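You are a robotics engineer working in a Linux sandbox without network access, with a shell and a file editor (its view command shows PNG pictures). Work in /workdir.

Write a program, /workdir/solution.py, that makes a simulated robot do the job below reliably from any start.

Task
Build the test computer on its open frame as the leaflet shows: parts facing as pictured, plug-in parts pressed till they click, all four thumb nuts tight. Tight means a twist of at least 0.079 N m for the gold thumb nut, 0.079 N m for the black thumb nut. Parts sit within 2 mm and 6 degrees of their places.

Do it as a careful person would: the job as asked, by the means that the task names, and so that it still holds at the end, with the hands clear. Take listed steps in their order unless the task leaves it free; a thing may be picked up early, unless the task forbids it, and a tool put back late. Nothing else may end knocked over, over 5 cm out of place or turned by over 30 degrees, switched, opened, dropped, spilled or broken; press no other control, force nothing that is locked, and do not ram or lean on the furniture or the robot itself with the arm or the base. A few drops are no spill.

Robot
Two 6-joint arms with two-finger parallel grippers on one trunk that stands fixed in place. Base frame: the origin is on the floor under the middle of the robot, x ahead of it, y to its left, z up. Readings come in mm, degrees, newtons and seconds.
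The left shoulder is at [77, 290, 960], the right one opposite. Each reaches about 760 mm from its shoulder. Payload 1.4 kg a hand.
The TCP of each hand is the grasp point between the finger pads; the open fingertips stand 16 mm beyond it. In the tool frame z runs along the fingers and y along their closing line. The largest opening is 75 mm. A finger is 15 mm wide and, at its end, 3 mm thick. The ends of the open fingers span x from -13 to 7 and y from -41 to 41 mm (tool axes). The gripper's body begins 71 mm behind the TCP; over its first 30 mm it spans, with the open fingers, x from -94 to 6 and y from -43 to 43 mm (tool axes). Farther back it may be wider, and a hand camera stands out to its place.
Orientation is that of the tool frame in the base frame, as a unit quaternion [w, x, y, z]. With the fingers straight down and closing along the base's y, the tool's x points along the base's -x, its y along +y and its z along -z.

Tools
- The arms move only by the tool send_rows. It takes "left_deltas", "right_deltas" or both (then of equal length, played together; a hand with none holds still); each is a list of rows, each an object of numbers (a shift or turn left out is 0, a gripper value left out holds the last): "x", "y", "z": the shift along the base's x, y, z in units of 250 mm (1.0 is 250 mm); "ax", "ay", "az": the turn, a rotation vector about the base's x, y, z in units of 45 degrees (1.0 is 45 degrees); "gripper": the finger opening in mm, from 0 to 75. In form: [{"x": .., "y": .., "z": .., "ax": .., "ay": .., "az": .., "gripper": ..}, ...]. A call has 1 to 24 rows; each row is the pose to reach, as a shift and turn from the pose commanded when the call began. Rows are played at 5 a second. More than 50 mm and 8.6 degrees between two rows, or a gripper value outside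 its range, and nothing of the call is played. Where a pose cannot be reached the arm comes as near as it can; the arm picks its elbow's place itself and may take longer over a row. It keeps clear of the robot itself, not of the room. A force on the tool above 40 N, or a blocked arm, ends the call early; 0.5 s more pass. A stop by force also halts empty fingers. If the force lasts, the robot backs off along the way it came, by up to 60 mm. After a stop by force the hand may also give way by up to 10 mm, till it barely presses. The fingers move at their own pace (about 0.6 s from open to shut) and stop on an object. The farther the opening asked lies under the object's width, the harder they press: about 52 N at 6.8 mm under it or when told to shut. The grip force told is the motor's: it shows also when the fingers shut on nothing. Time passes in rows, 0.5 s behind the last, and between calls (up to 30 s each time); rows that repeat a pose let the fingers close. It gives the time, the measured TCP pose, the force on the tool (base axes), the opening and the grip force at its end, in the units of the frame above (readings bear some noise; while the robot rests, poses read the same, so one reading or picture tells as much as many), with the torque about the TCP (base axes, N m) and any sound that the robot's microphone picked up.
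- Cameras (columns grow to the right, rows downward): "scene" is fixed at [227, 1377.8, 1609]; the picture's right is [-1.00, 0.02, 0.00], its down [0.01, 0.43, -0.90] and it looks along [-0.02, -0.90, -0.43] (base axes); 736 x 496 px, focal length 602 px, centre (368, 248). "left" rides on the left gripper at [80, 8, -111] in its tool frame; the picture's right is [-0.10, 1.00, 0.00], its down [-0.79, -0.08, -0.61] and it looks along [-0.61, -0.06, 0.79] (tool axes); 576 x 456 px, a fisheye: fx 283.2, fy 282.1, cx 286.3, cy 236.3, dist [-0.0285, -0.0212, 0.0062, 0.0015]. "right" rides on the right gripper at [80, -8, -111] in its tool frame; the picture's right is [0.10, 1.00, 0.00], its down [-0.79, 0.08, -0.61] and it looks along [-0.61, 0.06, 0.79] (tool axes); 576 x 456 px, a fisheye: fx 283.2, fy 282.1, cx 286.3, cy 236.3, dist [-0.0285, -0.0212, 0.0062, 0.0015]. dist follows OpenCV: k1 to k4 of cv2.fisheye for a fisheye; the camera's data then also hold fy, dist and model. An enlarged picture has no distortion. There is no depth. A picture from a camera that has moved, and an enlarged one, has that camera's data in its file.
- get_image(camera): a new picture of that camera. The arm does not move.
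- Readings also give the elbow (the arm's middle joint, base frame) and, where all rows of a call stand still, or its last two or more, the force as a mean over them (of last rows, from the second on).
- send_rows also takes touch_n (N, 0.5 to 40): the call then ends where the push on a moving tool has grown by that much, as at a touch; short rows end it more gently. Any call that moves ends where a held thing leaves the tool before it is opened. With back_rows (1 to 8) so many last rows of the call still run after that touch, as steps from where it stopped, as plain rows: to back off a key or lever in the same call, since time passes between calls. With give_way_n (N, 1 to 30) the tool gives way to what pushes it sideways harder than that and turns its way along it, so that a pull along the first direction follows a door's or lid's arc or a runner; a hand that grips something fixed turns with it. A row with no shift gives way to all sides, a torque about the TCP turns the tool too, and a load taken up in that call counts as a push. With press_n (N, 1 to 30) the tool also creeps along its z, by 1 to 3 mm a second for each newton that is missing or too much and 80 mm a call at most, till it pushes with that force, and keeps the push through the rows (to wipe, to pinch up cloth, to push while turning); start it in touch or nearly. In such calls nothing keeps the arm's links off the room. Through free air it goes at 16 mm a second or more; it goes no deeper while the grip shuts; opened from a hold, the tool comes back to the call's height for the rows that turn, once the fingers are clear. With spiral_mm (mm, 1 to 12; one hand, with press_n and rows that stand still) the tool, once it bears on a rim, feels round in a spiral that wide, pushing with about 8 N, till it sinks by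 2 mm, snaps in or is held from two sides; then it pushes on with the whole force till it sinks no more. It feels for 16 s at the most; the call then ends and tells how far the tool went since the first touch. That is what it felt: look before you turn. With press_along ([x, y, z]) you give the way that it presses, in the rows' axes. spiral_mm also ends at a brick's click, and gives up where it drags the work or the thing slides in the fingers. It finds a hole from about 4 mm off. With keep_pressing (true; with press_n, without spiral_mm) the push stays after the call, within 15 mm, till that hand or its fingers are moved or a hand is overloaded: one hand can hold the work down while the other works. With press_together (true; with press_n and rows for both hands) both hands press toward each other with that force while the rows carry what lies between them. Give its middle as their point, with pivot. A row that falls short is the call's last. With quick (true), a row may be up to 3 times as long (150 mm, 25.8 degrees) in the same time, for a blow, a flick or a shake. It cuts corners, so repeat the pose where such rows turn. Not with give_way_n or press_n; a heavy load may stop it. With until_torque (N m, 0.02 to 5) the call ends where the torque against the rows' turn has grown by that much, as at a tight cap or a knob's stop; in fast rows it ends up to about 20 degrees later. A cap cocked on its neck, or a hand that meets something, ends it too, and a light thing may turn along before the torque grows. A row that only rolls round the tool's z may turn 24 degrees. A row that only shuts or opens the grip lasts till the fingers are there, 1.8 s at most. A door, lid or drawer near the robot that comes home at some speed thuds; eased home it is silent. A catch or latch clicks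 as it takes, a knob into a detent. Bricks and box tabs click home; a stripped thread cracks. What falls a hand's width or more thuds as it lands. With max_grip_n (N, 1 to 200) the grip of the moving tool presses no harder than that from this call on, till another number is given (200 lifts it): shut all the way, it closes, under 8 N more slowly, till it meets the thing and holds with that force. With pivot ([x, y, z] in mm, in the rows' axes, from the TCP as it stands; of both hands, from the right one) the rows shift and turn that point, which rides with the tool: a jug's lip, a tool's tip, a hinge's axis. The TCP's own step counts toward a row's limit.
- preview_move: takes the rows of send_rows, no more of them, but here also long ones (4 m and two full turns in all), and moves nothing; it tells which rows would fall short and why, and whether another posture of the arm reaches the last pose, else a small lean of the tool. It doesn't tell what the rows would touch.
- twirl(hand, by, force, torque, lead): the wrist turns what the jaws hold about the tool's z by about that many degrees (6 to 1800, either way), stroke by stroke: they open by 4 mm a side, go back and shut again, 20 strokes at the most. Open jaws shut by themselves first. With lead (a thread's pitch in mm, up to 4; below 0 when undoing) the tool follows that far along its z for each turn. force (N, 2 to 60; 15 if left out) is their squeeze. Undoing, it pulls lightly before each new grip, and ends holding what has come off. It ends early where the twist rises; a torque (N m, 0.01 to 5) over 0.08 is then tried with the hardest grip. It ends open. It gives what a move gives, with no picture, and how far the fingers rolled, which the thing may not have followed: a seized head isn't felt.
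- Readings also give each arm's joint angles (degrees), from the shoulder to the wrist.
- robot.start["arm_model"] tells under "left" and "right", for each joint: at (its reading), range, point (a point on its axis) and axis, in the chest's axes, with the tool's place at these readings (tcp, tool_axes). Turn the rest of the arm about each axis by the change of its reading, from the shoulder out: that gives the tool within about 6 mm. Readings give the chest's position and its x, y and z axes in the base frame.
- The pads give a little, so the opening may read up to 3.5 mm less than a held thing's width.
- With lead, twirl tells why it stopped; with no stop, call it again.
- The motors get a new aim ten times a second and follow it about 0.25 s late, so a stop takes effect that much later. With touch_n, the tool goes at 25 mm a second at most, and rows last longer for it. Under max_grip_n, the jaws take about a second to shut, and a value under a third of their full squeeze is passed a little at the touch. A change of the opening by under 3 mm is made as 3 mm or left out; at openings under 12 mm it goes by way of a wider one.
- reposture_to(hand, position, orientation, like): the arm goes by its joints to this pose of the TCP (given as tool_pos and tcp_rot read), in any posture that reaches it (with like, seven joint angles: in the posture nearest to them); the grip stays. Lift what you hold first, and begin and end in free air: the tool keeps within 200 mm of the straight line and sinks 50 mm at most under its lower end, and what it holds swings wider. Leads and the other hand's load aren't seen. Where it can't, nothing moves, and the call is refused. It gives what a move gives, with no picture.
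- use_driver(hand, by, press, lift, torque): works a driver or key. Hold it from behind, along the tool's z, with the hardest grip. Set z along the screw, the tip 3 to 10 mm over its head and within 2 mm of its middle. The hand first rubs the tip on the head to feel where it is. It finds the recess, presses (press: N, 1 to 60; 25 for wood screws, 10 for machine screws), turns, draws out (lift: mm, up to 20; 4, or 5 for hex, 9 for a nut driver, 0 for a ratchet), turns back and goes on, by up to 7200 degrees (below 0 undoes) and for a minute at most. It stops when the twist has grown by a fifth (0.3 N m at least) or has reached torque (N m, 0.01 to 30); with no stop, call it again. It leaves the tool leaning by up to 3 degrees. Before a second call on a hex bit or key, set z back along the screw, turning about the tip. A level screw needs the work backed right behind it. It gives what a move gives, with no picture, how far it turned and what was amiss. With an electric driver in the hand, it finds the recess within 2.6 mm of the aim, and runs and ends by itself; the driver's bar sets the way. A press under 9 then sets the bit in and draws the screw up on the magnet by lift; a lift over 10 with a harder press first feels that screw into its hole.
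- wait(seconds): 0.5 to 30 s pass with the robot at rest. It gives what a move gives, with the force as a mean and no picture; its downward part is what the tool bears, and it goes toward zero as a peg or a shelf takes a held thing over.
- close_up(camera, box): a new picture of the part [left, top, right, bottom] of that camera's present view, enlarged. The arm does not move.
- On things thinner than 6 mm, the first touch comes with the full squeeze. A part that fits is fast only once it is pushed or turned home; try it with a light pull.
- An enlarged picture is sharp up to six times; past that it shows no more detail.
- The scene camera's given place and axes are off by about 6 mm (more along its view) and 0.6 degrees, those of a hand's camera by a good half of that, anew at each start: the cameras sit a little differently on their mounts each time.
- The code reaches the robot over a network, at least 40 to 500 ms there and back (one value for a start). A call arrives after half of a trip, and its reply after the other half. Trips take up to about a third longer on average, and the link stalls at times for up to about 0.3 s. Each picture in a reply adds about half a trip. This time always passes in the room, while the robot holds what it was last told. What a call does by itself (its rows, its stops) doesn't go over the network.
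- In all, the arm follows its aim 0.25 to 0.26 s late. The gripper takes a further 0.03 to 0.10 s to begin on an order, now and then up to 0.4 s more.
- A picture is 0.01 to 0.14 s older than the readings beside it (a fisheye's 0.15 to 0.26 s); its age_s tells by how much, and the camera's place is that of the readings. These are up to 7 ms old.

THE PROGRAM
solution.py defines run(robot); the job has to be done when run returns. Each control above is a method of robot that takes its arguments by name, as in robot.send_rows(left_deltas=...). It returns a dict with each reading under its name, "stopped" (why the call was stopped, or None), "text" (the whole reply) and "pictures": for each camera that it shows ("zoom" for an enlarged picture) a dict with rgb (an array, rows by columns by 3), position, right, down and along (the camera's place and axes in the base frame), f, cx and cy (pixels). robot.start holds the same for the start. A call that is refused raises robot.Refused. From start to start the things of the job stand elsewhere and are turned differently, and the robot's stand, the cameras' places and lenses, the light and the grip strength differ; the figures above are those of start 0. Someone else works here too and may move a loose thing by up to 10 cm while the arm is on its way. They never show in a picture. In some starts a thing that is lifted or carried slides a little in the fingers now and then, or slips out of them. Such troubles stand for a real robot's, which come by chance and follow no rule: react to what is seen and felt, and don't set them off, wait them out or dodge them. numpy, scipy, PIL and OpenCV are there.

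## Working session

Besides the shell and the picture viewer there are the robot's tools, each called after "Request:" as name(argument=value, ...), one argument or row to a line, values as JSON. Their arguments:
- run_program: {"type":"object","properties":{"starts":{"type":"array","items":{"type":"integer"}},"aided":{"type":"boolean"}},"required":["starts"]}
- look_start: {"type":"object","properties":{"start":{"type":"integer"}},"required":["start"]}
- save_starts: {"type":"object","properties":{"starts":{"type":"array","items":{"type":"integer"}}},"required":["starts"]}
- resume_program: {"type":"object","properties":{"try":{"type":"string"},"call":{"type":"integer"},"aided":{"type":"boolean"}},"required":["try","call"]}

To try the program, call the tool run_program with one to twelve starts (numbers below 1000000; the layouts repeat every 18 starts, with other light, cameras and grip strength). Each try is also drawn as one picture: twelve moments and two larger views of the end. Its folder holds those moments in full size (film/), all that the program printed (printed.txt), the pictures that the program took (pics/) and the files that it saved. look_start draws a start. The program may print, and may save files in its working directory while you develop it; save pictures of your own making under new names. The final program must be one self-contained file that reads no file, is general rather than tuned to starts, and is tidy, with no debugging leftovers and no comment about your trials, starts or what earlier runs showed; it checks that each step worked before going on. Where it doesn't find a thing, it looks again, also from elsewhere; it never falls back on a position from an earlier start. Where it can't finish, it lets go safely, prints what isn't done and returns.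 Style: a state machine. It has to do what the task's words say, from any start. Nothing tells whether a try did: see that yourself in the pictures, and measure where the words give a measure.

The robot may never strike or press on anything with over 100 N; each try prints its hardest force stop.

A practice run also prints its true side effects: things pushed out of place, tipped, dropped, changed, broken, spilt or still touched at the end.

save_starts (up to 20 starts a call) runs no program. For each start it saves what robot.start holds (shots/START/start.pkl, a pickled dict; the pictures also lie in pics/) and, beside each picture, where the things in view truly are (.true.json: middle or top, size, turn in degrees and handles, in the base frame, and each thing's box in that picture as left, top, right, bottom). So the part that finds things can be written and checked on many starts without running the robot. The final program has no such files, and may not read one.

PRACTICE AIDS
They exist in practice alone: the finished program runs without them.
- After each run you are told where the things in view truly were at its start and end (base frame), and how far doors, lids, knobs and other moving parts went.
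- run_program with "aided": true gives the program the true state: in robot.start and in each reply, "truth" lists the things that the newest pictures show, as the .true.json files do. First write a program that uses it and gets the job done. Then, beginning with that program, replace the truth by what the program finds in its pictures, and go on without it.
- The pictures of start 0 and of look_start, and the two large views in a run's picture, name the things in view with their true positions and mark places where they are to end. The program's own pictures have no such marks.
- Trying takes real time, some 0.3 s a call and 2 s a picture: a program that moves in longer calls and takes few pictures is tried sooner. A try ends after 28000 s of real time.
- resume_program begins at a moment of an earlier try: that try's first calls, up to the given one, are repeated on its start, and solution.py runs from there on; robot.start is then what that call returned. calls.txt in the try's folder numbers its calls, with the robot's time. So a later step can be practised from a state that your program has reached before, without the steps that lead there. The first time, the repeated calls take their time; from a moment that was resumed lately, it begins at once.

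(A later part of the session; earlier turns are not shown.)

```bash
cd /workdir && sed -n '298,440p' src/i_skills.py
```

```text
        shift = (apply(arm.tool, tips) - apply(start, tips)) * (1, 1, 0)
        stud = min(STUDS, key=lambda stud: norm(move.grasp[:2, 3] - stud))
        frame.put(towed(frame, apply(frame.pose, (*stud, 0)), shift)[-1], variances((6, 6, 0.2, 0.1, 0.1, 5)))
        arm.grip(move.opening)
        self.withdraw(arm, 60.0)
        arm.grip(75)
        if not scene.measure(arm, scene.picture(arm), frame):
            frame.forget()

    def drag(self, move, thing):
        """Slides a thing along under the fingertips."""
        arm, tips, force = move.arm, np.array([0.0, 0.0, TIP]), 4.0 if thing.shape.radius < 20 else 6.0
        self.make_way(arm)
        arm.grip(move.opening)
        self.go(arm, raised(thing.pose @ move.grasp, 30.0))
        if not self.find_again(arm, thing):
            return
        self.settle(arm, lambda: raised(thing.pose @ move.grasp, 4.0), 10.0 * UP)
        arm.slide(raised(thing.pose @ move.grasp, -1.0), 2.5)
        arm.push(arm.tool, -force * UP, tips)
        start, end = arm.tool, move.place @ move.grasp
        end[2, 3] = start[2, 3]
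        arm.haul(arm.line(start, end), force * (0.45 * unit(move.shift) - UP), tips)
        trace("dragged", move.shift, apply(arm.tool, tips) - apply(start, tips), arm.force)
        arm.push(arm.tool, np.zeros(3), tips)
        self.withdraw(arm, 45.0)
        thing.put(move.place, variances((8, 8, 1.0, 1.5, 1.5, 10)))
        if not self.scene.look_at(arm, thing, least=0.47):
            thing.forget()

    def shove(self, move, thing):
        """Pushes a thing along from the side with the shut fingertips."""
        arm, tips = move.arm, np.array([0.0, 0.0, TIP])
        self.make_way(arm)
        arm.grip(0)
        self.go(arm, raised(thing.pose @ move.grasp, self.headroom(thing, move.grasp)))
        if not self.find_again(arm, thing):
            return
        start = thing.pose @ move.grasp
        self.settle(arm, lambda: raised(start, 12.0), 10.0 * UP)
        arm.slide(start, 4.0)
        arm.haul(arm.line(start, shifted(start, move.shift)), 1.2 * unit(move.shift), tips)
        trace("shoved", move.shift, apply(arm.tool, tips) - apply(start, tips), arm.force)
        arm.slide(shifted(arm.tool, -3.0 * unit(move.shift)), 3.0)
        self.withdraw(arm, self.headroom(thing, move.grasp) + 10.0)
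        arm.grip(75)
        thing.put(move.place, variances((8, 8, 2.0, 3.0, 3.0, 10)))
        if not self.scene.look_at(arm, thing, least=0.5):
            thing.forget()

    def tip_up(self, move, thing):
        """Pushes the flat fan against a tray's edge and rolls it up on end over that edge."""
        arm, wall, tips = move.arm, move.place, np.array([0.0, 0.0, TIP])
        tools, forces = tipping_path(move.grasp)
        self.make_way(arm)
        arm.grip(move.opening)
        self.go(arm, raised(wall @ shifted(tools[0], (-22, 0, 0)), 40.0))
        if not self.find_again(arm, thing):
            return
        outermost = apply(inverse(wall) @ thing.pose, thing.shape.corners)[:, 0].min()
        arm.approach(wall @ shifted(tools[0], (outermost + 76.0, 0, 0)), 25.0 * UP)
        tools, forces = wall @ tools, forces @ wall[:3, :3].T
        arm.haul(arm.line(arm.tool, tools[0]), 0.5 * forces[0], tips)
        arm.push(tools[0], forces[0], tips)
        trace("against", (inverse(tools[0]) @ arm.tool)[:3, 3], arm.force)
        arm.haul([arm.calibration.exact(tool) for tool in tools], forces, tips)
        trace("tipped", (inverse(tools[-1]) @ arm.tool)[:3, 3], arm.force)
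        arm.push(arm.tool, np.zeros(3), tips)
        self.withdraw(arm, 45.0)
        arm.grip(75)
        thing.put(wall @ pose((8.5, 0, 40), rz(0 if thing.pose[2, 0] > 0 else 180)), variances((3, 5, 2, 3, 5, 4), wall[:3, :3]))
        if not self.scene.look_at(arm, thing, least=0.47):
            thing.forget()

    def find_again(self, arm, thing):
        """Whether a thing on the bench still lies much as it did, as far as the camera can tell."""
        before, wobbly = thing.pose, self.scene.is_loose(thing) and (thing.shape.radius > 25 or thing.last is not None)
        if not (self.scene.look_at(arm, thing, SETTLED, NUDGED + TOPPLED * wobbly, 0.38) or self.hidden(arm, thing)):
            thing.forget()
        return thing.local is not None and gap(before, thing.pose)[0] < 15

    def hidden(self, arm, thing):
        arm.lens.eye = arm.eye
        return self.scene.exposure(arm.lens, thing) < 0.35

    def ease(self, arm):
        arm.push(arm.tool, -2.0 * UP, apply(arm.load.local, arm.load.shape.middle), 3)

    def withdraw(self, arm, height=40.0):
        arm.slide(raised(arm.tool, height), 8.0)

    # ---- fitting

    def place(self, seat):
        return self.scene.computer.pose @ seat.local

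    def miss(self, thing, seat):
        """The largest sideways error at the lower corners of a part, and their least and greatest height."""
        feet = thing.shape.feet.mean(0, keepdims=True) if thing.kind.repeats > 4 else thing.shape.feet
        errors = apply(inverse(self.place(seat)) @ thing.pose, feet) - feet
        return errors[np.hypot(errors[:, 0], errors[:, 1]).argmax(), :2], np.array([errors[:, 2].min(), errors[:, 2].max()])

    def sight_in(self, arm, thing, seat):
        """Measures a part and the computer in one picture, and again from the side if the other hand is watching."""
        scene, found, seen = self.scene, False, False
        for k, eye in enumerate([arm, self.other(arm)][:1 + self.other(arm).watching] + [arm]):
            if eye is arm and k and found and seen:
                break
            points = apply(thing.pose, thing.shape.corners)
            points = np.vstack([points[points[:, 2] < points[:, 2].min() + 70], self.place(seat)[:3, 3]])
            wide = eye is arm and (thing.shape.radius > 100 or k and not found)
            view = scene.picture(eye) if wide else scene.zoom(eye, points, 22.0 + 12.0 * (eye is arm and k > 0))
            found |= scene.measure(eye, view, scene.computer, STANDING, NUDGED)
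            changes = (STANDING, TOPPLED) if thing.hand is None else (SLIDING if eye is arm else UNSURE, SLIPPED)
            seen |= scene.measure(eye, view, thing, *changes)
        if not found:
            scene.computer.forget()
            raise Trouble("the computer is not where it was")
        return seen

    def call_witness(self, thing):
        """Has the idle hand come and watch a held part from the side."""
        arm = self.other(thing.hand)
        path = None if arm.watching else self.planner.vantage(arm, thing)
        trace("witness", path and path[-1])
        if path is not None:
            if arm.opening < 70:
                arm.grip(75)
            arm.follow(path)
            arm.watching = True

    def watch(self, arm, thing, seat):
        self.check_hold(arm)
        if not self.sight_in(arm, thing, seat):
            raise Trouble(f"the {thing.name} is not seen in the fingers")

    def hover(self, arm, thing, seat):
        """Brings a held part just over its socket."""
        for attempt in range(4):
            arm.approach(raised(self.place(seat), seat.rim + 2.8) @ inverse(thing.local), 10.0 * UP)
            if attempt == 0:
                self.watch(arm, thing, seat)
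            across, heights = self.miss(thing, seat)
```

```bash
cd /workdir && cat src/h_plan.py | sed -n '1,330p'
```

```text
# ------------------------------------------------------------------ clearance

def sheet(corners, step):
    """Points spread over a quadrilateral."""
    a, b, c, d = np.array(corners, float)
    rows = np.linspace(0, 1, math.ceil(max(norm(d - a), norm(c - b)) / step) + 1)
    ends = [(a + share * (d - a), b + share * (c - b)) for share in rows]
    return np.vstack([np.linspace(first, last, math.ceil(norm(last - first) / step) + 1) for first, last in ends])


def skin(solid, step):
    """Points spread over the sides of a solid."""
    under, over = np.split(solid.corners, 2)
    sides = [(under[k - 1], under[k], over[k], over[k - 1]) for k in range(len(under))]
    points = np.vstack([sheet(side, step) for side in sides + ([under, over] if len(under) == 4 else [])])
    return points[spaced(points, range(len(points)), step / 2, len(points))]


class Glove:
    """Points on a shut hand, with the way each moves as it opens and the extra margin that it needs."""

    def __init__(self):
        groups = []
        for side in (1, -1):
            for k, (first, second) in enumerate(zip(FINGER_LEVELS, FINGER_LEVELS[1:])):
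                for face in (2, 3):
                    corners = [(x, side * ring[face], ring[0]) for ring, xs in ((first, (first[1], 6.6)), (second, (6.6, second[1])))
                               for x in xs]
                    groups.append((sheet(corners, 5.0 + 5 * k), side, k * (face - 2)))
            groups.append((sheet([(x, side * 25, z) for x, z in ((-94, -52), (7, -52), (7, -66), (-94, -66))], 14), side, 2))
        groups += [(skin(solid, 20.0), 0, 3) for solid in hand_body()]
        self.points = np.vstack([points for points, _, _ in groups])
        self.sides = np.concatenate([np.full(len(points), side) for points, side, _ in groups])
        self.extras = np.concatenate([np.full(len(points), extra) for points, _, extra in groups])
        self.few = np.unique(np.r_[ConvexHull(self.points + np.outer(self.sides, (0, 15, 0))).vertices])
        self.basis = np.c_[self.points, np.ones(len(self.points)), self.sides / 2].T.astype(np.float32)

    def at(self, tools, openings, chosen=slice(None)):
        frames = np.concatenate([tools[:, :3], tools[:, :3, 1:2] * openings[:, None, None]], 2, dtype=np.float32)
        basis = self.basis[:, chosen]
        return (frames.reshape(-1, 5) @ basis).reshape(len(tools), 3, basis.shape[1]).swapaxes(1, 2)


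GLOVE = Glove()


class Relief:
    """The heights of a scene on a millimetre grid, widened by growing margins."""

    CORNER, SIZE = np.array([150, -750]), np.array([850, 1500])
    WIDER, HIGHER = (1, 3, 5, 8, 12, 17), np.array([0.6, 1.0, 1.2, 4.0, 8.0, 12.0])
    GAPS = np.array([2.7, 4.7, 6.7])

    def __init__(self, things, base=None):
        self.plain = np.full(self.SIZE, BENCH_TOP - 200, np.float32) if base is None else base.plain.copy()
        for shape, frame in things:
            for solid in shape.solids:
                self.stamp(solid, frame)

    def maps(self):
        maps, heights = [], self.plain
        for step in range(1, self.WIDER[-1] + 1):
            heights = cv2.dilate(heights, cv2.getStructuringElement(cv2.MORPH_RECT if step % 2 else cv2.MORPH_CROSS, (3, 3)))
            if step in self.WIDER:
                maps.append(heights + np.float32(self.HIGHER[len(maps)]))
        return np.stack(maps)

    def stamp(self, solid, frame):
        corners = apply(frame, solid.corners)[:, :2] - self.CORNER
        low, high = (np.clip(limit, 0, self.SIZE).astype(int) for limit in (corners.min(0), corners.max(0) + 2))
        normals = solid.normals @ frame[:3, :3].T
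        offsets = solid.offsets + normals @ frame[:3, 3] + 0.5 * np.hypot(normals[:, 0], normals[:, 1])
        x, y = (np.arange(a, b) + corner for a, b, corner in zip(low, high, self.CORNER))
        rise = np.where(np.abs(normals[:, 2]) < 1e-5, 1e-5, normals[:, 2])
        bounds = (offsets - np.multiply.outer(x, normals[:, 0])[:, None] - np.multiply.outer(y, normals[:, 1])) / rise
        top, bottom = bounds[..., rise > 0].min(-1), bounds[..., rise < 0].max(-1)
        patch = self.plain[low[0]:high[0], low[1]:high[1]]
        np.maximum(patch, np.where(top >= bottom, top, -np.inf), out=patch)

    @classmethod
    def cells(cls, points):
        x, y = (np.clip(points[..., k] + float(0.5 - cls.CORNER[k]), 0, float(cls.SIZE[k] - 1)).astype(np.int32) for k in (0, 1))
        return x * int(cls.SIZE[1]) + y

    def spaces(self, low, high):
        """For each cell, the distance to the nearest one whose height over the bench lies outside a range."""
        inside = (self.plain > BENCH_TOP + low) & (self.plain < BENCH_TOP + high)
        return cv2.distanceTransform(inside.astype(np.uint8), cv2.DIST_L2, 5)

    def heights(self, points):
        return self.plain.take(self.cells(points))

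    def lowered(self, kind, frames, ray):
        """Poses moved along a ray until they touch the ground."""
        frames, points = frames.copy(), placed(frames, kind.skin)
        for way in (ray / ray[2], ray / ray[2], UP):
            shifts = np.outer((self.heights(points) - points[..., 2]).max(1), way)
            frames[:, :3, 3] += shifts
            points += shifts[:, None]
        return frames

    def clear(self, points, margins):
        layers = np.minimum(margins, len(self.WIDER) - 1).astype(np.int32) * self.plain.size
        return (points[..., 2] >= self.maps.take(self.cells(points) + layers)).all(-1)

    def under(self, motors):
        """Whether it stays below the wrist's housings."""
        points = motors[..., None, :] + np.array([(16, 0, -23), (-16, 0, -23), (0, 16, -23), (0, -16, -23)])
        return (points[..., 2] >= self.maps[-1].take(self.cells(points))).all((-1, -2))

    def room(self, tools, widths, grades=3):
        """For each hand pose, the widest of the finger gaps that is clear from above; -1 for none."""
        room, left = np.full(len(tools), -1), np.arange(len(tools))
        for grade, finger_gap in enumerate(self.GAPS[:grades]):
            for chosen in (GLOVE.few, slice(None)):
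                fits = [self.clear(GLOVE.at(tools[part], np.minimum(widths[part] + 2 * finger_gap, 75), chosen),
                                   GLOVE.extras[chosen] + grade) for part in np.array_split(left, len(left) // 300 + 1)]
                left = left[np.concatenate(fits)]
            room[left] = grade
        return room


# --------------------------------------------------------------------- grasps

STAND_OFF = 55.0
SHUT_TIPS = oblong((-5.9, 6.6), (-2.8, 2.8), TIP)


def backed(distance):
    """The step of a hand back along its fingers."""
    return pose((0, 0, -distance))


class Grasps:
    """Tool poses in a thing's own frame, with the widths that the fingers meet, a cost and the widest finger gap for each."""

    def __init__(self, frames, widths, costs, rooms=None):
        self.frames, self.widths, self.costs = np.array(frames), np.array(widths, float), np.array(costs, float)
        self.rooms = np.full(len(self.costs), 2) if rooms is None else np.array(rooms)

    def some(self, chosen):
        return Grasps(self.frames[chosen], self.widths[chosen], self.costs[chosen], self.rooms[chosen])


def grasps_at(pinch, kind):
    """Frame, width and cost of the ways to put the pads on two faces."""
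    face, half = pinch.face, pinch.size / 2
    pad = np.array([(x, z) for z in np.arange(0.5, 27, 1.0) for x in np.arange(6.1, -5.9 - 0.87 * z, -1.0)])
    anchors = [np.zeros(2)] + [sign * half * axis * 0.7 for axis in np.eye(2)[half > 26] for sign in (1, -1)]
    for anchor, angle in itertools.product(anchors, np.radians(np.arange(0, 360, 15))):
        way = np.array([math.sin(angle), -math.cos(angle)])
        behind = (half + np.sign(way) * anchor) / (np.abs(way) + 1e-9)
        entry = int(behind[1] <= behind[0])
        for bite, flip in itertools.product(pinch.bites, (1, -1)):
            axes = np.c_[np.cross(flip * pinch.across, way @ face), flip * pinch.across, way @ face]
            tip = anchor + way * ((bite - 6.3 * abs(way[1 - entry])) / abs(way[entry]) - behind[entry])
            touching = tip + np.outer(pad[:, 0], face @ axes[:, 0]) - np.outer(pad[:, 1], way)
            touching = touching[(np.abs(touching) <= half).all(1)]
            if bite < pinch.size[entry] + 3 and len(touching) >= 30:
                arm = norm(face @ (kind.centre - pinch.middle) - touching.mean(0))
                cost = (36 + 0.12 * arm * min(kind.weight, 4.0) + 0.25 * arm) / math.sqrt(min(len(touching), 300)) - 2.0
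                yield pose(pinch.middle + (tip - TIP * way) @ face, axes), pinch.width, cost


def own_rooms(shape, frames, widths):
    """For each grasp, the widest of the finger gaps with which the hand slips over a shape; -1 for none."""
    rooms = np.full(len(frames), -1)
    for grade, finger_gap in enumerate(Relief.GAPS):
        good = np.flatnonzero(rooms == grade - 1)
        for back in (0, 12, 26, 45):
            points = GLOVE.at(frames[good] @ backed(back), np.minimum(widths[good] + 2 * finger_gap, 75))
            owner, spot = np.nonzero(((points > shape.low - 8) & (points < shape.high + 8)).all(-1))
            touch = [shape.distance(points[owner[part], spot[part]]) < 0.4 + 2.0 * GLOVE.extras[spot[part]]
                     for part in np.array_split(np.arange(len(owner)), len(owner) // 5000 + 1)]
            good = np.delete(good, owner[np.concatenate(touch)])
        rooms[good] = grade
    return rooms


@functools.lru_cache(maxsize=None)
def grasps_of(kind):
    """The grasps that the hand can slip over the thing along its fingers."""
    grasps = Grasps(*zip(*(grasp for pinch in kind.pinches for grasp in grasps_at(pinch, kind))))
    grasps.rooms = own_rooms(kind.shape, grasps.frames, grasps.widths)
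    return grasps.some(grasps.rooms >= 0)


def one_grasp(kind, frame, width):
    return Grasps([frame], [width], [0.0], np.maximum(own_rooms(kind.shape, frame[None], np.array([width])), 0))


def crowding(grasps):
    """For all pairs of grasps, a cost for the two hands' closeness; infinite where they would meet."""
    grid, corner, step = hand_field()
    result, extras = np.zeros((len(grasps.frames),) * 2), GLOVE.extras[::3]
    points = GLOVE.at(grasps.frames, grasps.widths + 14, slice(None, None, 3))
    for k, (frame, width) in enumerate(zip(grasps.frames, grasps.widths)):
        local = apply(inverse(frame), points)
        local[..., 1] = np.abs(local[..., 1]) - (width / 2 + 7) * (local[..., 2] > -66)
        cells = np.clip(np.rint((local - corner) / step), 0, np.array(grid.shape) - 1).astype(int)
        spare = grid[tuple(np.moveaxis(cells, -1, 0))] - 7.0 - 3.0 * extras
        result[k] = np.where(spare.min(1) > 0, np.maximum(16.0 - spare[:, extras == 3].min(1), 0) / 5, np.inf)
    return result + result.T


@functools.lru_cache(maxsize=None)
def hand_field():
    """Distances from a shut hand on a grid."""
    corner, step = np.array([-140.0, -60.0, -240.0]), 4.0
    cells = np.stack(np.meshgrid(np.arange(72), np.arange(40), np.arange(76), indexing="ij"), -1)
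    shape = hand_shape(0.0)
    return np.array([shape.distance(corner + step * layer.reshape(-1, 3)) for layer in cells]).reshape(72, 40, 76), corner, step


# ---------------------------------------------------------------------- routes

SHALLOWER = np.array([0.0, 1.5, 3.0])


class Move:
    """What to do next with a thing: the arm, its grasp, the thing's pose and the opening to come or go with."""

    def __init__(self, action, arm, grasp, width, place, opening, cost, shift=None):
        self.action, self.arm, self.grasp, self.width = action, arm, grasp, width
        self.place, self.opening, self.cost, self.shift = place, opening, cost, shift


def towed(thing, point, shift, steps=6):
    """The poses of a thing on the bench while one of its points is moved along."""
    frames, frame, gyration = [], thing.pose, 0.57 * thing.shape.radius
    for k in range(steps):
        arm = (point + k * shift / steps - apply(frame, thing.kind.centre)) * (1, 1, 0)
        swing = math.degrees(np.cross(arm, shift / steps)[2] / (arm @ arm + gyration ** 2))
        frame = shifted(turned_about(frame, point + k * shift / steps, rz(swing)), shift / steps)
        frames.append(frame)
    return np.array(frames)


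def off_trunk(tools):
    """Whether the wrist and the camera keep away from the robot's body."""
    return (placed(tools, np.array([-WRIST_TO_TCP, (95.0, 0.0, -120.0)]))[..., 0] > (170, 200)).all(-1)


class Planner:
    """Finds the cheapest way to bring a thing to a goal, regrasping it on the bench or in the air where needed."""

    REGRASP, HANDOVER = 12.0, 10.0

    def __init__(self, scene):
        self.scene, self.arms = scene, scene.arms

    def reach_costs(self, arm, tools, relief):
        """How awkward tool poses are for an arm; infinite where it can't take them."""
        q = arm.calibration.roughly(tools)
        room = leeway(q)
        good = (room > 1.0) & off_trunk(tools)
        good[good] = relief.under(arm.chain.motors(tools[good], q[good]))
        return np.where(good, 16.0 / (np.maximum(room, 0) + 2.0) + (np.maximum(60.0 - q[..., 2], 0) / 14) ** 2, np.inf)

    def standing_costs(self, grasps, places, relief, upright=1.0, care=1.0, steep=0.4):
        """Cost and finger room for each place, arm and grasp, for a thing that is taken or left from above."""
        tools = places[:, None] @ grasps.frames
        costs = np.full((len(places), 2, len(grasps.frames)), np.inf)
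        where = np.nonzero(tools[..., 2, 2] < -steep)
        tools = tools[where]
        above = tools.copy()
        above[:, 2, 3] += 25.0
        spare = np.array([arm.calibration.leeway(above) for arm in self.arms])
        reach = np.where(spare > -2, [self.reach_costs(arm, tools, relief) for arm in self.arms] + 0.4 * np.maximum(4 - spare, 0), np.inf)
        room = np.full(len(tools), -1)
        useful = np.isfinite(reach).any(0)
        room[useful] = np.minimum(relief.room(tools[useful], grasps.widths[where[1]][useful]), grasps.rooms[where[1]][useful])
        tilt = np.degrees(np.arccos(-np.maximum(tools[:, 2, 2], -1)))
        costs[where[0], :, where[1]] = (care * reach + np.array([2.5, 0.8, 0.0, np.inf])[room] + upright * (tilt / 35) ** 2
                                        + (upright - 1) * (tilt / 35) ** 4).T
        rooms = np.zeros((len(places), len(grasps.frames)), int)
        rooms[where] = room
        return costs, rooms

    def taking_costs(self, grasps, places, relief, whole):
        """The same for a hand that comes and goes along its fingers. whole: the scene with the thing itself."""
        costs, rooms = self.standing_costs(grasps, places, relief, steep=0.12)
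        place, index = np.nonzero(np.isfinite(costs).any(1))
        tools = places[place] @ grasps.frames[index] @ backed(STAND_OFF)
        free = (whole.room(tools, grasps.widths[index] + 2 * Relief.GAPS[rooms[place, index]], 1) >= 0) & off_trunk(tools)
        costs[place, :, index] += np.where([free & (arm.calibration.leeway(tools) > 0) for arm in self.arms], 0.0, np.inf).T
        return costs, rooms

    def free_spots(self, relief, radius, banned=None):
        """Bare places on the mat and the trays with room for a thing: some near each arm and some near both."""
        heights = relief.plain if banned is None else np.maximum(relief.plain, banned.plain)
        space = sum(cv2.distanceTransform((np.abs(heights - floor) < 1.0).astype(np.uint8), cv2.DIST_L2, 5)[::10, ::10]
                    for floor in (BENCH_TOP, BENCH_TOP + 4.0))
        inland = relief.spaces(-1.0, np.inf)[::10, ::10]
        cells = np.argwhere((space > radius + 10) & (inland > radius + 24))
        points = np.c_[cells * 10 + Relief.CORNER, heights[::10, ::10][tuple(cells.T)]]
        distances = [np.linalg.norm(points[:, :2] - arm.chain.base[:2], axis=1) for arm in self.arms]
        roominess = (3.0 * np.minimum(space - radius, 35) + 1.5 * np.minimum(inland - radius, 130))[tuple(cells.T)]
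        chosen = [spaced(points, np.argsort(1.5 * np.abs(distance - 380) - roominess + 0.25 * np.abs(points[:, 1])), 60.0, count)
                  for distance, count in zip([*distances, np.maximum(*distances)], (4, 4, 3))]
        return points[np.unique(np.concatenate(chosen)).astype(int)]

    def bench_places(self, kind, relief, rests, banned=None):
        spots = self.free_spots(relief, 0.8 * kind.shape.radius, banned)
        return np.array([pose(spot, rz(yaw)) @ rest for spot in spots for rest in rests for yaw in range(0, 360, 45)]).reshape(-1, 4, 4)

    def air_places(self, kind):
        count = 400
        random = np.random.default_rng(1)
        places = np.tile(np.eye(4), (count, 1, 1))
        places[:, :3, :3] = Rotation.random(count, random_state=1).as_matrix()
        middles = random.uniform((370, -50, 935), (470, 50, 965), (count, 3))
        places[:, :3, 3] = middles - places[:, :3, :3] @ kind.shape.middle
        return places

    def air_costs(self, grasps, places, relief):
        """Cost for each place, arm and grasp of holding a thing in the air with the hand on its own side."""
        tools = places[:, None] @ grasps.frames
        costs = np.full((len(places), 2, len(grasps.frames)), np.inf)
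        for k, arm in enumerate(self.arms):
            where = np.nonzero((tools[..., 2, 2] < -0.15) & (arm.chain.mirror * tools[..., 1, 2] < -0.1))
            back = tools[where] @ backed(STAND_OFF)
            costs[where[0], k, where[1]] = np.where((arm.calibration.leeway(back) > 3) & off_trunk(back),
                                                    self.reach_costs(arm, tools[where], relief) + 1.0 + back[:, 2, 2], np.inf)
        return costs

    def jostling(self, side, own, others):
```

```bash
cd /workdir && cat src/h_plan.py | sed -n '330,550p'
```

```text
    def jostling(self, side, own, others):
        """For all pairs of poses of one hand and of the other, a cost for the closeness of their cameras and wrist motors."""
        bulges = [np.concatenate([placed(tools, arm.calibration.mount[None, :3, 3]),
                                  arm.chain.motors(tools, arm.calibration.roughly(tools))[:, :2]], axis=1).reshape(-1, 3)
                  for arm, tools in ((self.arms[side], own), (self.arms[1 - side], others))]
        apart = cdist(*bulges).reshape(len(own), 3, len(others), 3).min((1, 3))
        return np.where(apart > 60.0, np.maximum(80.0 - apart, 0.0) / 5, np.inf)

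    def plan(self, thing, goal, shunned=()):
        """The next move for a thing on the bench or in a hand, or None."""
        grasps = grasps_of(thing.kind)
        if thing.hand is None:
            thing.square_up()
            start, rooms = self.taking_costs(grasps, self.scene.grounded(thing)[None], self.scene.relief(thing), self.scene.relief())
            start = start[0] + grasps.costs + self.penalties(grasps, shunned)
        else:
            held = [one_grasp(thing.kind, inverse(thing.local) @ backed(back), thing.width) for back in SHALLOWER]
            grasps = Grasps(*(np.concatenate([getattr(each, field) for each in (*held, grasps)]) for field in vars(grasps)))
            grasps.costs[:len(held)] = np.inf
            start = np.full((2, len(grasps.frames)), np.inf)
            start[self.arms.index(thing.hand), :len(held)] = SHALLOWER ** 2
        if not np.isfinite(start).any():
            return None
        stations = [("deliver", *goal.options(self, thing, grasps))]
        ahead = {"deliver": stations[0][2]}
        if (start + ahead["deliver"].min(0, initial=np.inf)).min() > start.min() + goal.good_enough:
            stations += self.detours(thing, grasps, start, ahead, shunned)
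        totals = [ahead[action] + start for action, *_ in stations]
        choice = int(np.argmin([total.min(initial=np.inf) for total in totals]))
        if not np.isfinite(totals[choice]).any():
            return None
        action, places, _, leaving = stations[choice]
        place, side, index = np.unravel_index(totals[choice].argmin(), totals[choice].shape)
        cost, width = totals[choice].min(), grasps.widths[index]
        if thing.hand is None:
            return Move("pick", self.arms[side], grasps.frames[index], width, thing.pose, width + 2 * Relief.GAPS[rooms[0, index]], cost)
        if action == "hand_over":
            index = leaving[place, side, index]
            width = grasps.widths[index]
            return Move(action, self.arms[1 - side], grasps.frames[index], width, places[place], width + 16, cost)
        return Move(action, self.arms[side], grasps.frames[index], width, places[place], width + 2 * Relief.GAPS[leaving[place, index]], cost)

    def penalties(self, grasps, shunned):
        """Makes grasps dearer that are like ones that have failed."""
        result = np.zeros((2, len(grasps.frames)))
        for arm, frame in shunned:
            near = np.linalg.norm(grasps.frames[:, :3, 3] - frame[:3, 3], axis=1) < 12
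            result[self.arms.index(arm)] += 3.0 * (near & (np.einsum("kij,ij->k", grasps.frames[:, :3, :3], frame[:3, :3]) > 2.9))
        return result

    def detours(self, thing, grasps, start, ahead, shunned):
        """Adds the costs to the goal by way of the bench and of the other hand."""
        kind, relief = thing.kind, self.scene.relief(thing)
        taking = grasps.costs + self.penalties(grasps, shunned)
        firm, leaning = kind.stands
        spots = self.bench_places(kind, relief, firm + leaning)
        standing, rooms = self.taking_costs(grasps, spots, relief, relief)
        after = np.arange(len(spots)).reshape(-1, len(firm + leaning), 8)
        after[:, len(firm):] = after[:, :1]
        meetings = self.air_places(kind)
        holding = self.air_costs(grasps, meetings, relief) if kind.shape.radius > 25 else np.zeros((0, 2, len(grasps.frames)))
        partners = np.zeros(holding.shape, int)
        crowded = crowding(grasps) if len(holding) else None
        value = ahead["deliver"].min(0, initial=np.inf)
        for _ in range(4):
            ahead["put_down"] = standing + (standing + taking + value).min((1, 2), keepdims=True)[after.ravel()] + self.REGRASP
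            ahead["hand_over"] = np.full(holding.shape, np.inf)
            for place, side in itertools.product(range(len(holding)), (0, 1)):
                onward = holding[place, 1 - side] + taking[1 - side] + value[1 - side]
                givers, takers = np.flatnonzero(np.isfinite(holding[place, side])), np.flatnonzero(np.isfinite(onward))
                if len(givers) and len(takers):
                    pairs = crowded[np.ix_(givers, takers)] + onward[takers]
                    pairs += self.jostling(side, meetings[place] @ grasps.frames[givers], meetings[place] @ grasps.frames[takers])
                    ahead["hand_over"][place, side, givers] = holding[place, side, givers] + pairs.min(1) + self.HANDOVER
                    partners[place, side, givers] = takers[pairs.argmin(1)]
            value = np.min([costs.min(0, initial=np.inf) for costs in ahead.values()], axis=0)
            if np.isfinite(start + value).any():
                break
        return [("put_down", spots, standing, rooms), ("hand_over", meetings, holding, partners)]

    def prod(self, thing, attempt):
        """The arm, the tool's pose on a standing part and the opening for pressing on its top."""
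        size, crown = np.ptp(thing.shape.corners, axis=0)[:2], thing.kind.crown
        along, across = np.eye(3)[np.argsort(-size)]
        tips, touches = SHUT_TIPS, []
        tilts = [np.eye(3), *(turn(axis * angle) for axis in (along, across) for angle in range(-40, 41, 10) if angle)]
        for tilt, closing in itertools.product(tilts, (along, -along, across, -across)):
            axes = tilt @ np.c_[np.cross(closing, -UP), closing, -UP]
            touching = tips[tips @ axes[2] < (tips @ axes[2]).min() + 0.1]
            spread = size.max() > 40 and abs(axes[:, 1] @ along) > 0.999
            wobble = (size.min() < 20 < size.max() / 2) * (12.5 - np.ptp(touching @ axes.T @ across)) * (0.2 + 0.1 * norm(crown[:2]))
            touches.append((pose(crown - axes @ touching.mean(0), axes), 0.35 * size.max() * spread, wobble))
        touches = Grasps(*zip(*touches))
        costs = self.standing_costs(touches, raised(thing.pose, 5.0)[None], self.scene.relief(), 3.0)[0][0] + touches.costs
        if not np.isfinite(costs).any():
            raise Trouble(f"the top of the {thing.name} is out of reach")
        for side, index in np.argwhere(np.isfinite(costs)):
            arm, frame = self.arms[side], touches.frames[index]
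            strength = arm.strength(arm.calibration.exact(thing.pose @ frame), apply(inverse(frame), crown))
            costs[side, index] += max(36.0 + 4 * attempt - strength, 0.0) * (0.3 + 0.3 * attempt)
        side, index = np.unravel_index(costs.argmin(), costs.shape)
        return self.arms[side], touches.frames[index], touches.widths[index]

    def vantage(self, arm, thing):
        """The way to a pose from which an idle hand's camera sees a held part from the side, or None."""
        holder, mount, lens, relief = thing.hand, arm.calibration.mount, arm.lens, self.scene.relief()
        foot = apply(thing.pose, (*thing.shape.middle[:2], thing.shape.low[2] + 10.0))
        hands = [hand_axes(yaw, pitch) for yaw in range(-150, 151, 15) for pitch in (-5, 10, 25)]
        tools = np.array([pose(foot - axes @ apply(mount, (0, 0, far)), axes) for axes in hands for far in (240, 290, 340)])
        eyes, points = tools @ mount, GLOVE.at(tools, np.full(len(tools), 75.0))
        costs = self.reach_costs(arm, tools, relief) + np.linalg.norm(eyes[:, :3, 3] - foot, axis=1) / 100
        costs -= 8 * np.abs(eyes[:, :3, 2] @ holder.tool[:3, 1])
        apart = (placed(tools, -WRIST_TO_TCP[None])[:, 0, 1] - apply(holder.tool, -WRIST_TO_TCP)[1]) * arm.chain.mirror
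        costs[(apart < 115) | (eyes[:, 0, 3] < 230) | ~relief.clear(points, np.full(points.shape[1], 5))] = np.inf
        postures = (holder.goal + holder.yielding(holder.goal, -25.0 * UP, np.zeros(3)), holder.goal,
                    within_range(holder.calibration.exact(raised(holder.tool, 80.0))))
        busy = np.vstack([holder.chain.bones(q) for q in postures])
        for k in np.flatnonzero(np.isfinite(costs)):
            costs[k] += np.inf if cdist(busy, arm.chain.bones(arm.calibration.roughly(tools[k]))).min() < 122.0 else 0.0
        rated = []
        for k in np.argsort(costs)[:min(np.isfinite(costs).sum(), 30)]:
            if min(hand_shape(75.0).distance(apply(inverse(raised(holder.tool, up)), points[k, ::2])).min() for up in (-25, 25, 75)) > 20:
                lens.eye = eyes[k]
                rated.append((costs[k] - 8 * self.scene.exposure(lens, thing), k))
        for _, k in sorted(rated)[:3]:
            with contextlib.suppress(Trouble):
                return self.way(arm, arm.calibration.exact(tools[k]))

    # ---- drawing the frame nearer

    def berth(self):
        """Where the frame is handiest: between the trays, near the bench's edge, toward the left arm."""
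        bench, frame = self.scene.bench.pose, self.scene.computer.pose
        square = rz(wrap(heading(bench) - heading(frame), 90)) @ frame[:3, :3]
        reach = np.abs(self.scene.computer.kind.shape.corners @ (bench[:3, :3].T @ square).T).max(0)
        x = max(BENCH_X[0] + reach[0] + 6.0, apply(inverse(bench), (430, 0, 0))[0])
        right, left = RACK_AT[1] + 120 + reach[1], -104 - reach[1]
        return pose(apply(bench, (x, max(left - 18.0, (left + right) / 2), 0)), square)

    @staticmethod
    def remoteness(frame, berth):
        away = (frame - berth)[:2, 3]
        return math.hypot(away[0], 0.6 * away[1]) + 1.2 * max(gap(frame, berth)[1] - 3.0, 0.0)

    def lane(self, berth, margin):
        """A block over the ground that the frame covers on its way."""
        corners = np.vstack([apply(frame, self.scene.computer.kind.shape.corners) for frame in (self.scene.computer.pose, berth)])
        corners = np.vstack([corners[:, :2] + margin * rz(angle)[:2, 0] for angle in range(0, 360, 45)])
        return Shape([prism(corners[ConvexHull(corners).vertices], (BENCH_TOP - 10, BENCH_TOP + 200), None, sharp=False)])

    def reserved(self):
        """The strip beside the rack, if a flat fan is yet to be tipped up there."""
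        strip = Shape([box((-130, 130), (-250, -100), (0, 100), None, pose(RACK_AT), sharp=False)])
        return [(strip, self.scene.bench.pose) for fan in self.scene.named("fan") if fan.local is not None and lean(fan.pose) > 60]

    def pull(self, berth):
        """The pull at a stud that brings the frame nearest to its berth, or None."""
        computer, relief = self.scene.computer, self.scene.relief(self.scene.computer)
        rim = sheet([(-103, -123, 0), (103, -123, 0), (103, 123, 0), (-103, 123, 0)], 4.0)
        feet = oblong((-94, 94), (-112, 112), 0)
        grasps = grasps_of(computer.kind)
        standing, _ = self.standing_costs(grasps, computer.pose[None], self.scene.relief())

        def distance(frame):
            return self.remoteness(frame, berth)

        pulls = []
        for stud, length, angle in itertools.product(STUDS, (15, 25, 35, 50, 65), range(0, 360, 15)):
            shift = length * rz(angle)[:, 0]
            frames = towed(computer, apply(computer.pose, (*stud, 0)), shift)
            if (distance(frames[-1]) < distance(computer.pose) - 6 and relief.heights(placed(frames[1:], rim)).max() < BENCH_TOP + 1
                    and relief.heights(placed(frames, feet)).min() > BENCH_TOP - 1):
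                own = np.linalg.norm(grasps.frames[:, :2, 3] - stud, axis=1) < 40
                ends = np.array([shifted(tool, shift) for tool in computer.pose @ grasps.frames])
                costs = standing[0] + grasps.costs + [np.where(own, self.reach_costs(arm, ends, relief), np.inf) for arm in self.arms]
                side, k = np.unravel_index(costs.argmin(), costs.shape)
                cost = distance(frames[-1]) + costs.min()
                pulls.append(Move("draw", self.arms[side], grasps.frames[k], grasps.widths[k], frames[-1], 22.0, cost, shift))
        return min((move for move in pulls if np.isfinite(move.cost)), key=lambda move: move.cost, default=None)

    # ---- ways through the air

    def lifted(self, arm, q, height, aside):
        """Joint positions on the way up to a height, as far as the joints allow, and out from beside the other hand."""
        tool = arm.calibration.tool(Posture(q, np.zeros(6)))
        near = gap(tool, self.arms[arm is self.arms[0]].tool)[0] < 220
        shift = np.array([0.0, near * aside * arm.chain.mirror, max(height - tool[2, 3], 0.0)])
        return [q] if norm(shift) < 2 else [q, *arm.line(tool, shifted(tool, shift))]

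    def passes(self, arm, first, last, relief):
        """Whether the hand and its load get from one posture to another with room to spare."""
        count = math.ceil(np.abs(last - first).max() / 1.5) + 1
        path = np.linspace(first, last, count + 1)
        tools = np.array([arm.calibration.tool(Posture(q, np.zeros(6))) for q in path])
        points = GLOVE.at(tools, np.full(len(tools), arm.opening))
        if arm.load is not None:
            points = np.concatenate([points, placed(tools @ arm.load.local, arm.load.kind.skin)], axis=1)
        if not (relief.clear(points, np.full(points.shape[1], 5)) & relief.under(arm.chain.motors(tools, path))).all():
            return False
        other = self.arms[arm is self.arms[0]]
        obstacles = [(hand_shape(75.0), other.tool)] + ([(other.load.shape, other.load.pose)] if other.load else [])
        for shape, frame in obstacles:
            local = apply(inverse(frame), points[:, ::2].reshape(-1, 3))
            local = local[np.linalg.norm(local - shape.middle, axis=1) < shape.radius + 12]
            if len(local) and shape.distance(local).min() < 6.0:
                return False
        return True

    def way(self, arm, q):
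        """Joint positions that lead to q: up, across and down."""
        relief = self.scene.relief()
        for aside, height in itertools.product((0, 60, 130), BENCH_TOP + np.r_[40:160:20, 160:330:35]):
            rise, fall = self.lifted(arm, arm.goal, height, aside), self.lifted(arm, q, height, aside)
            for between in ([], [arm.resting]):
                stops = [rise[-1], *between, fall[-1]]
                if (not between or height > BENCH_TOP + 220) and all(self.passes(arm, a, b, relief) for a, b in zip(stops, stops[1:])):
                    return rise[1:] + between + fall[::-1]
        raise Trouble(f"no free way for the {arm.side} arm")
```

```bash
cd /workdir && cat src/b_kin.py | sed -n 1,90p; cat dev/x_drag.py; cat dev/ck.py
```

```text
# ---------------------------------------------------------------- kinematics

JOINT_LOW = np.array([-100.0, -88.0, 2.0, -88.0, 12.0, -118.0])
JOINT_HIGH = np.array([100.0, 118.0, 165.0, 88.0, 168.0, 118.0])
UPPER_ARM = 264.0
FOREARM = np.array([245.0, 0.0, 60.0])
WRIST_LINK = 74.0
WRIST_TO_TCP = np.array([44.0, 0.0, 166.3])
FLANGE = np.array([[0.0, 0.0, 1.0], [0.0, 1.0, 0.0], [-1.0, 0.0, 0.0]])


class Chain:
    """Forward and inverse kinematics of one arm."""

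    def __init__(self, side):
        self.mirror = 1.0 if side == "left" else -1.0
        self.base = np.array([60.0, 300.0 * self.mirror, 960.0])

    def links(self, q):
        """Points and axes of the six joints, and the tool's pose."""
        m = self.mirror
        swing = rz(-m * q[0])
        shoulder = self.base + swing[:, 0] * 20.0
        elbow = shoulder + swing @ ry(q[1])[:, 2] * UPPER_ARM
        knuckle = elbow + swing @ ry(q[1] + q[2] - 90) @ FOREARM
        link = swing @ ry(q[1] + q[2] + q[3] - 90)
        wrist = knuckle + link[:, 0] * WRIST_LINK
        axes = link @ rz(m * (q[4] - 90)) @ rx(-m * q[5]) @ FLANGE
        points = np.array([self.base, shoulder, elbow, knuckle, wrist, wrist])
        side = swing[:, 1]
        hinges = np.array([-m * UP, side, side, side, m * link[:, 2], -m * axes[:, 2]])
        return points, hinges, pose(wrist + axes @ WRIST_TO_TCP, axes)

    def tool(self, q):
        return self.links(q)[2]

    def jacobian(self, q):
        """Shift (mm) and turn (degrees) of the tool for one degree at each joint."""
        points, hinges, tool = self.links(q)
        return np.vstack([np.radians(np.cross(hinges, tool[:3, 3] - points)).T, hinges.T])

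    def joints(self, tools):
        """Joint angles for one or many tool poses, with the elbow up. Too far a pose gives an overstretched elbow."""
        m = self.mirror
        axes = tools[..., :3, :3]
        wrist = tools[..., :3, 3] - axes @ WRIST_TO_TCP - self.base
        azimuth = np.arctan2(wrist[..., 1], wrist[..., 0])
        cos, sin = np.cos(azimuth)[..., None], np.sin(azimuth)[..., None]
        rows = axes @ FLANGE.T
        forward, side = cos * rows[..., 0, :] + sin * rows[..., 1, :], cos * rows[..., 1, :] - sin * rows[..., 0, :]
        pitch = np.arctan2(-rows[..., 2, 0], forward[..., 0])
        bend = np.arcsin(np.clip(side[..., 0], -1, 1))
        roll = np.arctan2(-side[..., 2], side[..., 1])
        ahead = np.hypot(wrist[..., 0], wrist[..., 1]) - 20.0 - WRIST_LINK * np.cos(pitch)
        above = wrist[..., 2] + WRIST_LINK * np.sin(pitch)
        reach, fore = np.hypot(ahead, above), math.hypot(FOREARM[0], FOREARM[2])
        inner = np.arccos(np.clip((UPPER_ARM ** 2 + reach ** 2 - fore ** 2) / (2 * UPPER_ARM * reach), -1, 1))
        crook = np.arccos(np.clip((reach ** 2 - UPPER_ARM ** 2 - fore ** 2) / (2 * UPPER_ARM * fore), -1, 1))
        second = np.arctan2(ahead, above) - inner
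        third = crook + math.atan2(FOREARM[2], FOREARM[0]) - np.maximum(reach / (UPPER_ARM + fore) - 1, 0)
        fourth = wrap(pitch + np.pi / 2 - second - third, 2 * np.pi)
        return np.degrees(np.stack([-m * azimuth, second, third, fourth, np.pi / 2 + m * bend, -m * roll], -1))

    def motors(self, tools, q):
        """The middles of the housings that stand out round the wrist, for one or many tool poses and their joint angles."""
        azimuth, pitch = np.radians(-self.mirror * q[..., 0]), np.radians(q[..., 1:4].sum(-1) - 90)
        level = np.stack([np.cos(azimuth), np.sin(azimuth), 0 * azimuth], -1)
        cos, sin = np.cos(pitch)[..., None], np.sin(pitch)[..., None]
        along, outward = cos * level - sin * UP, sin * level + cos * UP
        wrist = tools[..., :3, 3] - tools[..., :3, :3] @ WRIST_TO_TCP
        return np.stack([wrist + 52.0 * outward, wrist + 88.0 * outward, wrist - WRIST_LINK * along], -2)

    def bones(self, q):
        """Points along the middles of the forearm, the wrist, its motor and the hand."""
        points, _, tool = self.links(q)
        wrist = points[4]
        ends = (points[2:4], (points[3], wrist), (wrist, self.motors(tool, q)[1]), (wrist, wrist + 100.0 * tool[:3, 2]))
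        return np.vstack([np.linspace(first, last, 8) for first, last in ends])


def leeway(q):
    """Degrees left before a joint ends or the elbow is stretched; negative where out of reach."""
    return np.minimum(np.minimum(q - JOINT_LOW, JOINT_HIGH - q).min(-1), (q[..., 2] - 19.0) / 2)
def x_drag(K,move,thing,force):
    arm,tips=move.arm,np.array([0.,0.,TIP])
    K.make_way(arm); arm.grip(move.opening); K.go(arm,raised(thing.pose@move.grasp,30.))
    if not K.find_again(arm,thing): print('XD not found'); return
    before=thing.pose.copy(); m0=thing.middle
    K.settle(arm,lambda:raised(thing.pose@move.grasp,4.),10.*UP)
    arm.slide(raised(thing.pose@move.grasp,-1.),2.5)
    arm.push(arm.tool,-force*UP,tips)
    print('XD touch',(arm.tool-thing.pose@move.grasp)[:3,3].round(1),arm.force)
    start=arm.tool; end=shifted(start,move.shift)
    arm.haul(arm.line(start,end),force*(.45*unit(move.shift)-UP),tips)
    print('XD tips moved',(apply(arm.tool,tips)-apply(start,tips)).round(1),arm.force)
    snap(K,arm,apply(thing.pose,thing.shape.corners))
    arm.push(arm.tool,np.zeros(3),tips); K.withdraw(arm,45.)
    thing.put(shifted(before,.5*move.shift),variances((8,8,1.,1.5,1.5,10)))
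    if not K.scene.look_at(arm,thing,least=.4): print('XD lost'); thing.forget(); return
    print('XD RESULT moved',(thing.middle-m0).round(1),'turn',turn_of(thing.pose@inverse(before)).round(0),'asked',move.shift.round(1))
def x_touch(K,arm,thing,pitch,roll,opening,inset):
    way=unit((arm.chain.base-thing.middle)*(1,1,0)); own=Relief([(thing.shape,thing.pose)])
    line=thing.middle+np.outer(np.arange(0,80,.5),way*np.sign(inset))
    edge=line[own.heights(line)>own.heights(line).max()-1.5][-1]; edge[2]=own.heights(edge); opts=[]
    for swing,sign in itertools.product((0,10,-10,20,-20),(1,-1)):
        axes=hand_axes(math.degrees(math.atan2(-way[1],-way[0]))+swing,pitch)@rz(roll*sign)
        if opening: anchor=axes@(.3,np.sign(axes[2,1])*opening/2,TIP)
        else: t=SHUT_TIPS@axes.T; anchor=t[t[:,2]<t[:,2].min()+.3].mean(0)
        tool=pose(edge-inset*way-anchor,axes)
        if inset<0:
            tool=shifted(tool,2*inset*way*1.0-0*way) if False else pose(edge+inset*way-anchor,axes); P=GLOVE.at(tool[None],np.zeros(1))[0]; tool=raised(tool,(own.heights(P)-P[:,2]).max())
        tools=np.array([raised(tool,4),raised(tool,30),shifted(tool,15*way+4*UP)])
        c=K.planner.reach_costs(arm,tools[[0,2]],K.scene.relief()).max()+abs(swing)/10
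        P=GLOVE.at(tools,np.full(3,float(opening)))
        if np.isfinite(c) and K.scene.relief(thing).clear(P,GLOVE.extras).all(): opts.append((c,len(opts),tool))
    if not opts: return None
    return Move('drag',arm,inverse(thing.pose)@min(opts)[2],0.,None,float(opening),0.,15.*way)
DONE=[]
def x_hook(job):
    K=job.skills
    if DONE or job.state!='choose' or not job.steps or job.steps[0].name!='fan': return False
    DONE.append(1)
    fan=job.scene.named('fan')[0]
    if fan.local is None or lean(fan.pose)<60: return False
    arm=job.arms[1]
    for v in [(55,90,0,15,6),(55,90,20,6,4),(45,90,24,8,5),(55,60,0,15,6),(55,90,20,6,7),(55,90,0,15,11),(45,90,0,15,6),(45,60,0,15,6),(45,0,0,15,6),(55,90,0,-8,5),(45,0,0,15,11)]:
        try:
            if fan.local is None: K.look_over(fan,0)
            if fan.local is None: break
            m=x_touch(K,arm,fan,*v[:4]); print('XD variant',v,'fan at',fan.middle.round(),'dist %.0f'%norm((fan.middle-arm.chain.base)[:2]),m and 'ok')
            if m: x_drag(K,m,fan,v[4])
        except (Trouble,job.robot.Refused) as e:
            print('XD trouble',e); K.get_clear(arm)
        except Exception as e:
            import traceback; traceback.print_exc(file=sys.stdout)
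    return False
OPT.update(until=x_hook,patience=5,cap=5600)
# offline checkpoint loading: exec(open('dev/ck.py').read()); job=ck('037',171)
import glob,sys,pickle
exec(''.join(open(f).read() for f in sorted(glob.glob('/workdir/src/*.py'))))
exec(open('/workdir/dev/trace.py').read()); exec(open('/workdir/dev/harness.py').read()); TR['dir']='/tmp'
class _R: start={}; Refused=type('Refused',(Exception,),{})
def ck(run,call): return restore(_R(),run,call)[1]
exec(open('/workdir/dev/tools.py').read())
import json
def loadpic(run,name):
    d=json.load(open('/workdir/runs/%s/pics/%s.json'%(run,name))); d['rgb']=np.array(Image.open('/workdir/runs/%s/pics/%s.png'%(run,name)).convert('RGB')); return d
def pics(run): return sorted((os.path.basename(f)[:-5] for f in glob.glob('/workdir/runs/%s/pics/*.json'%run) if 'true' not in f),key=lambda n:int(n.split('_')[0]))
```

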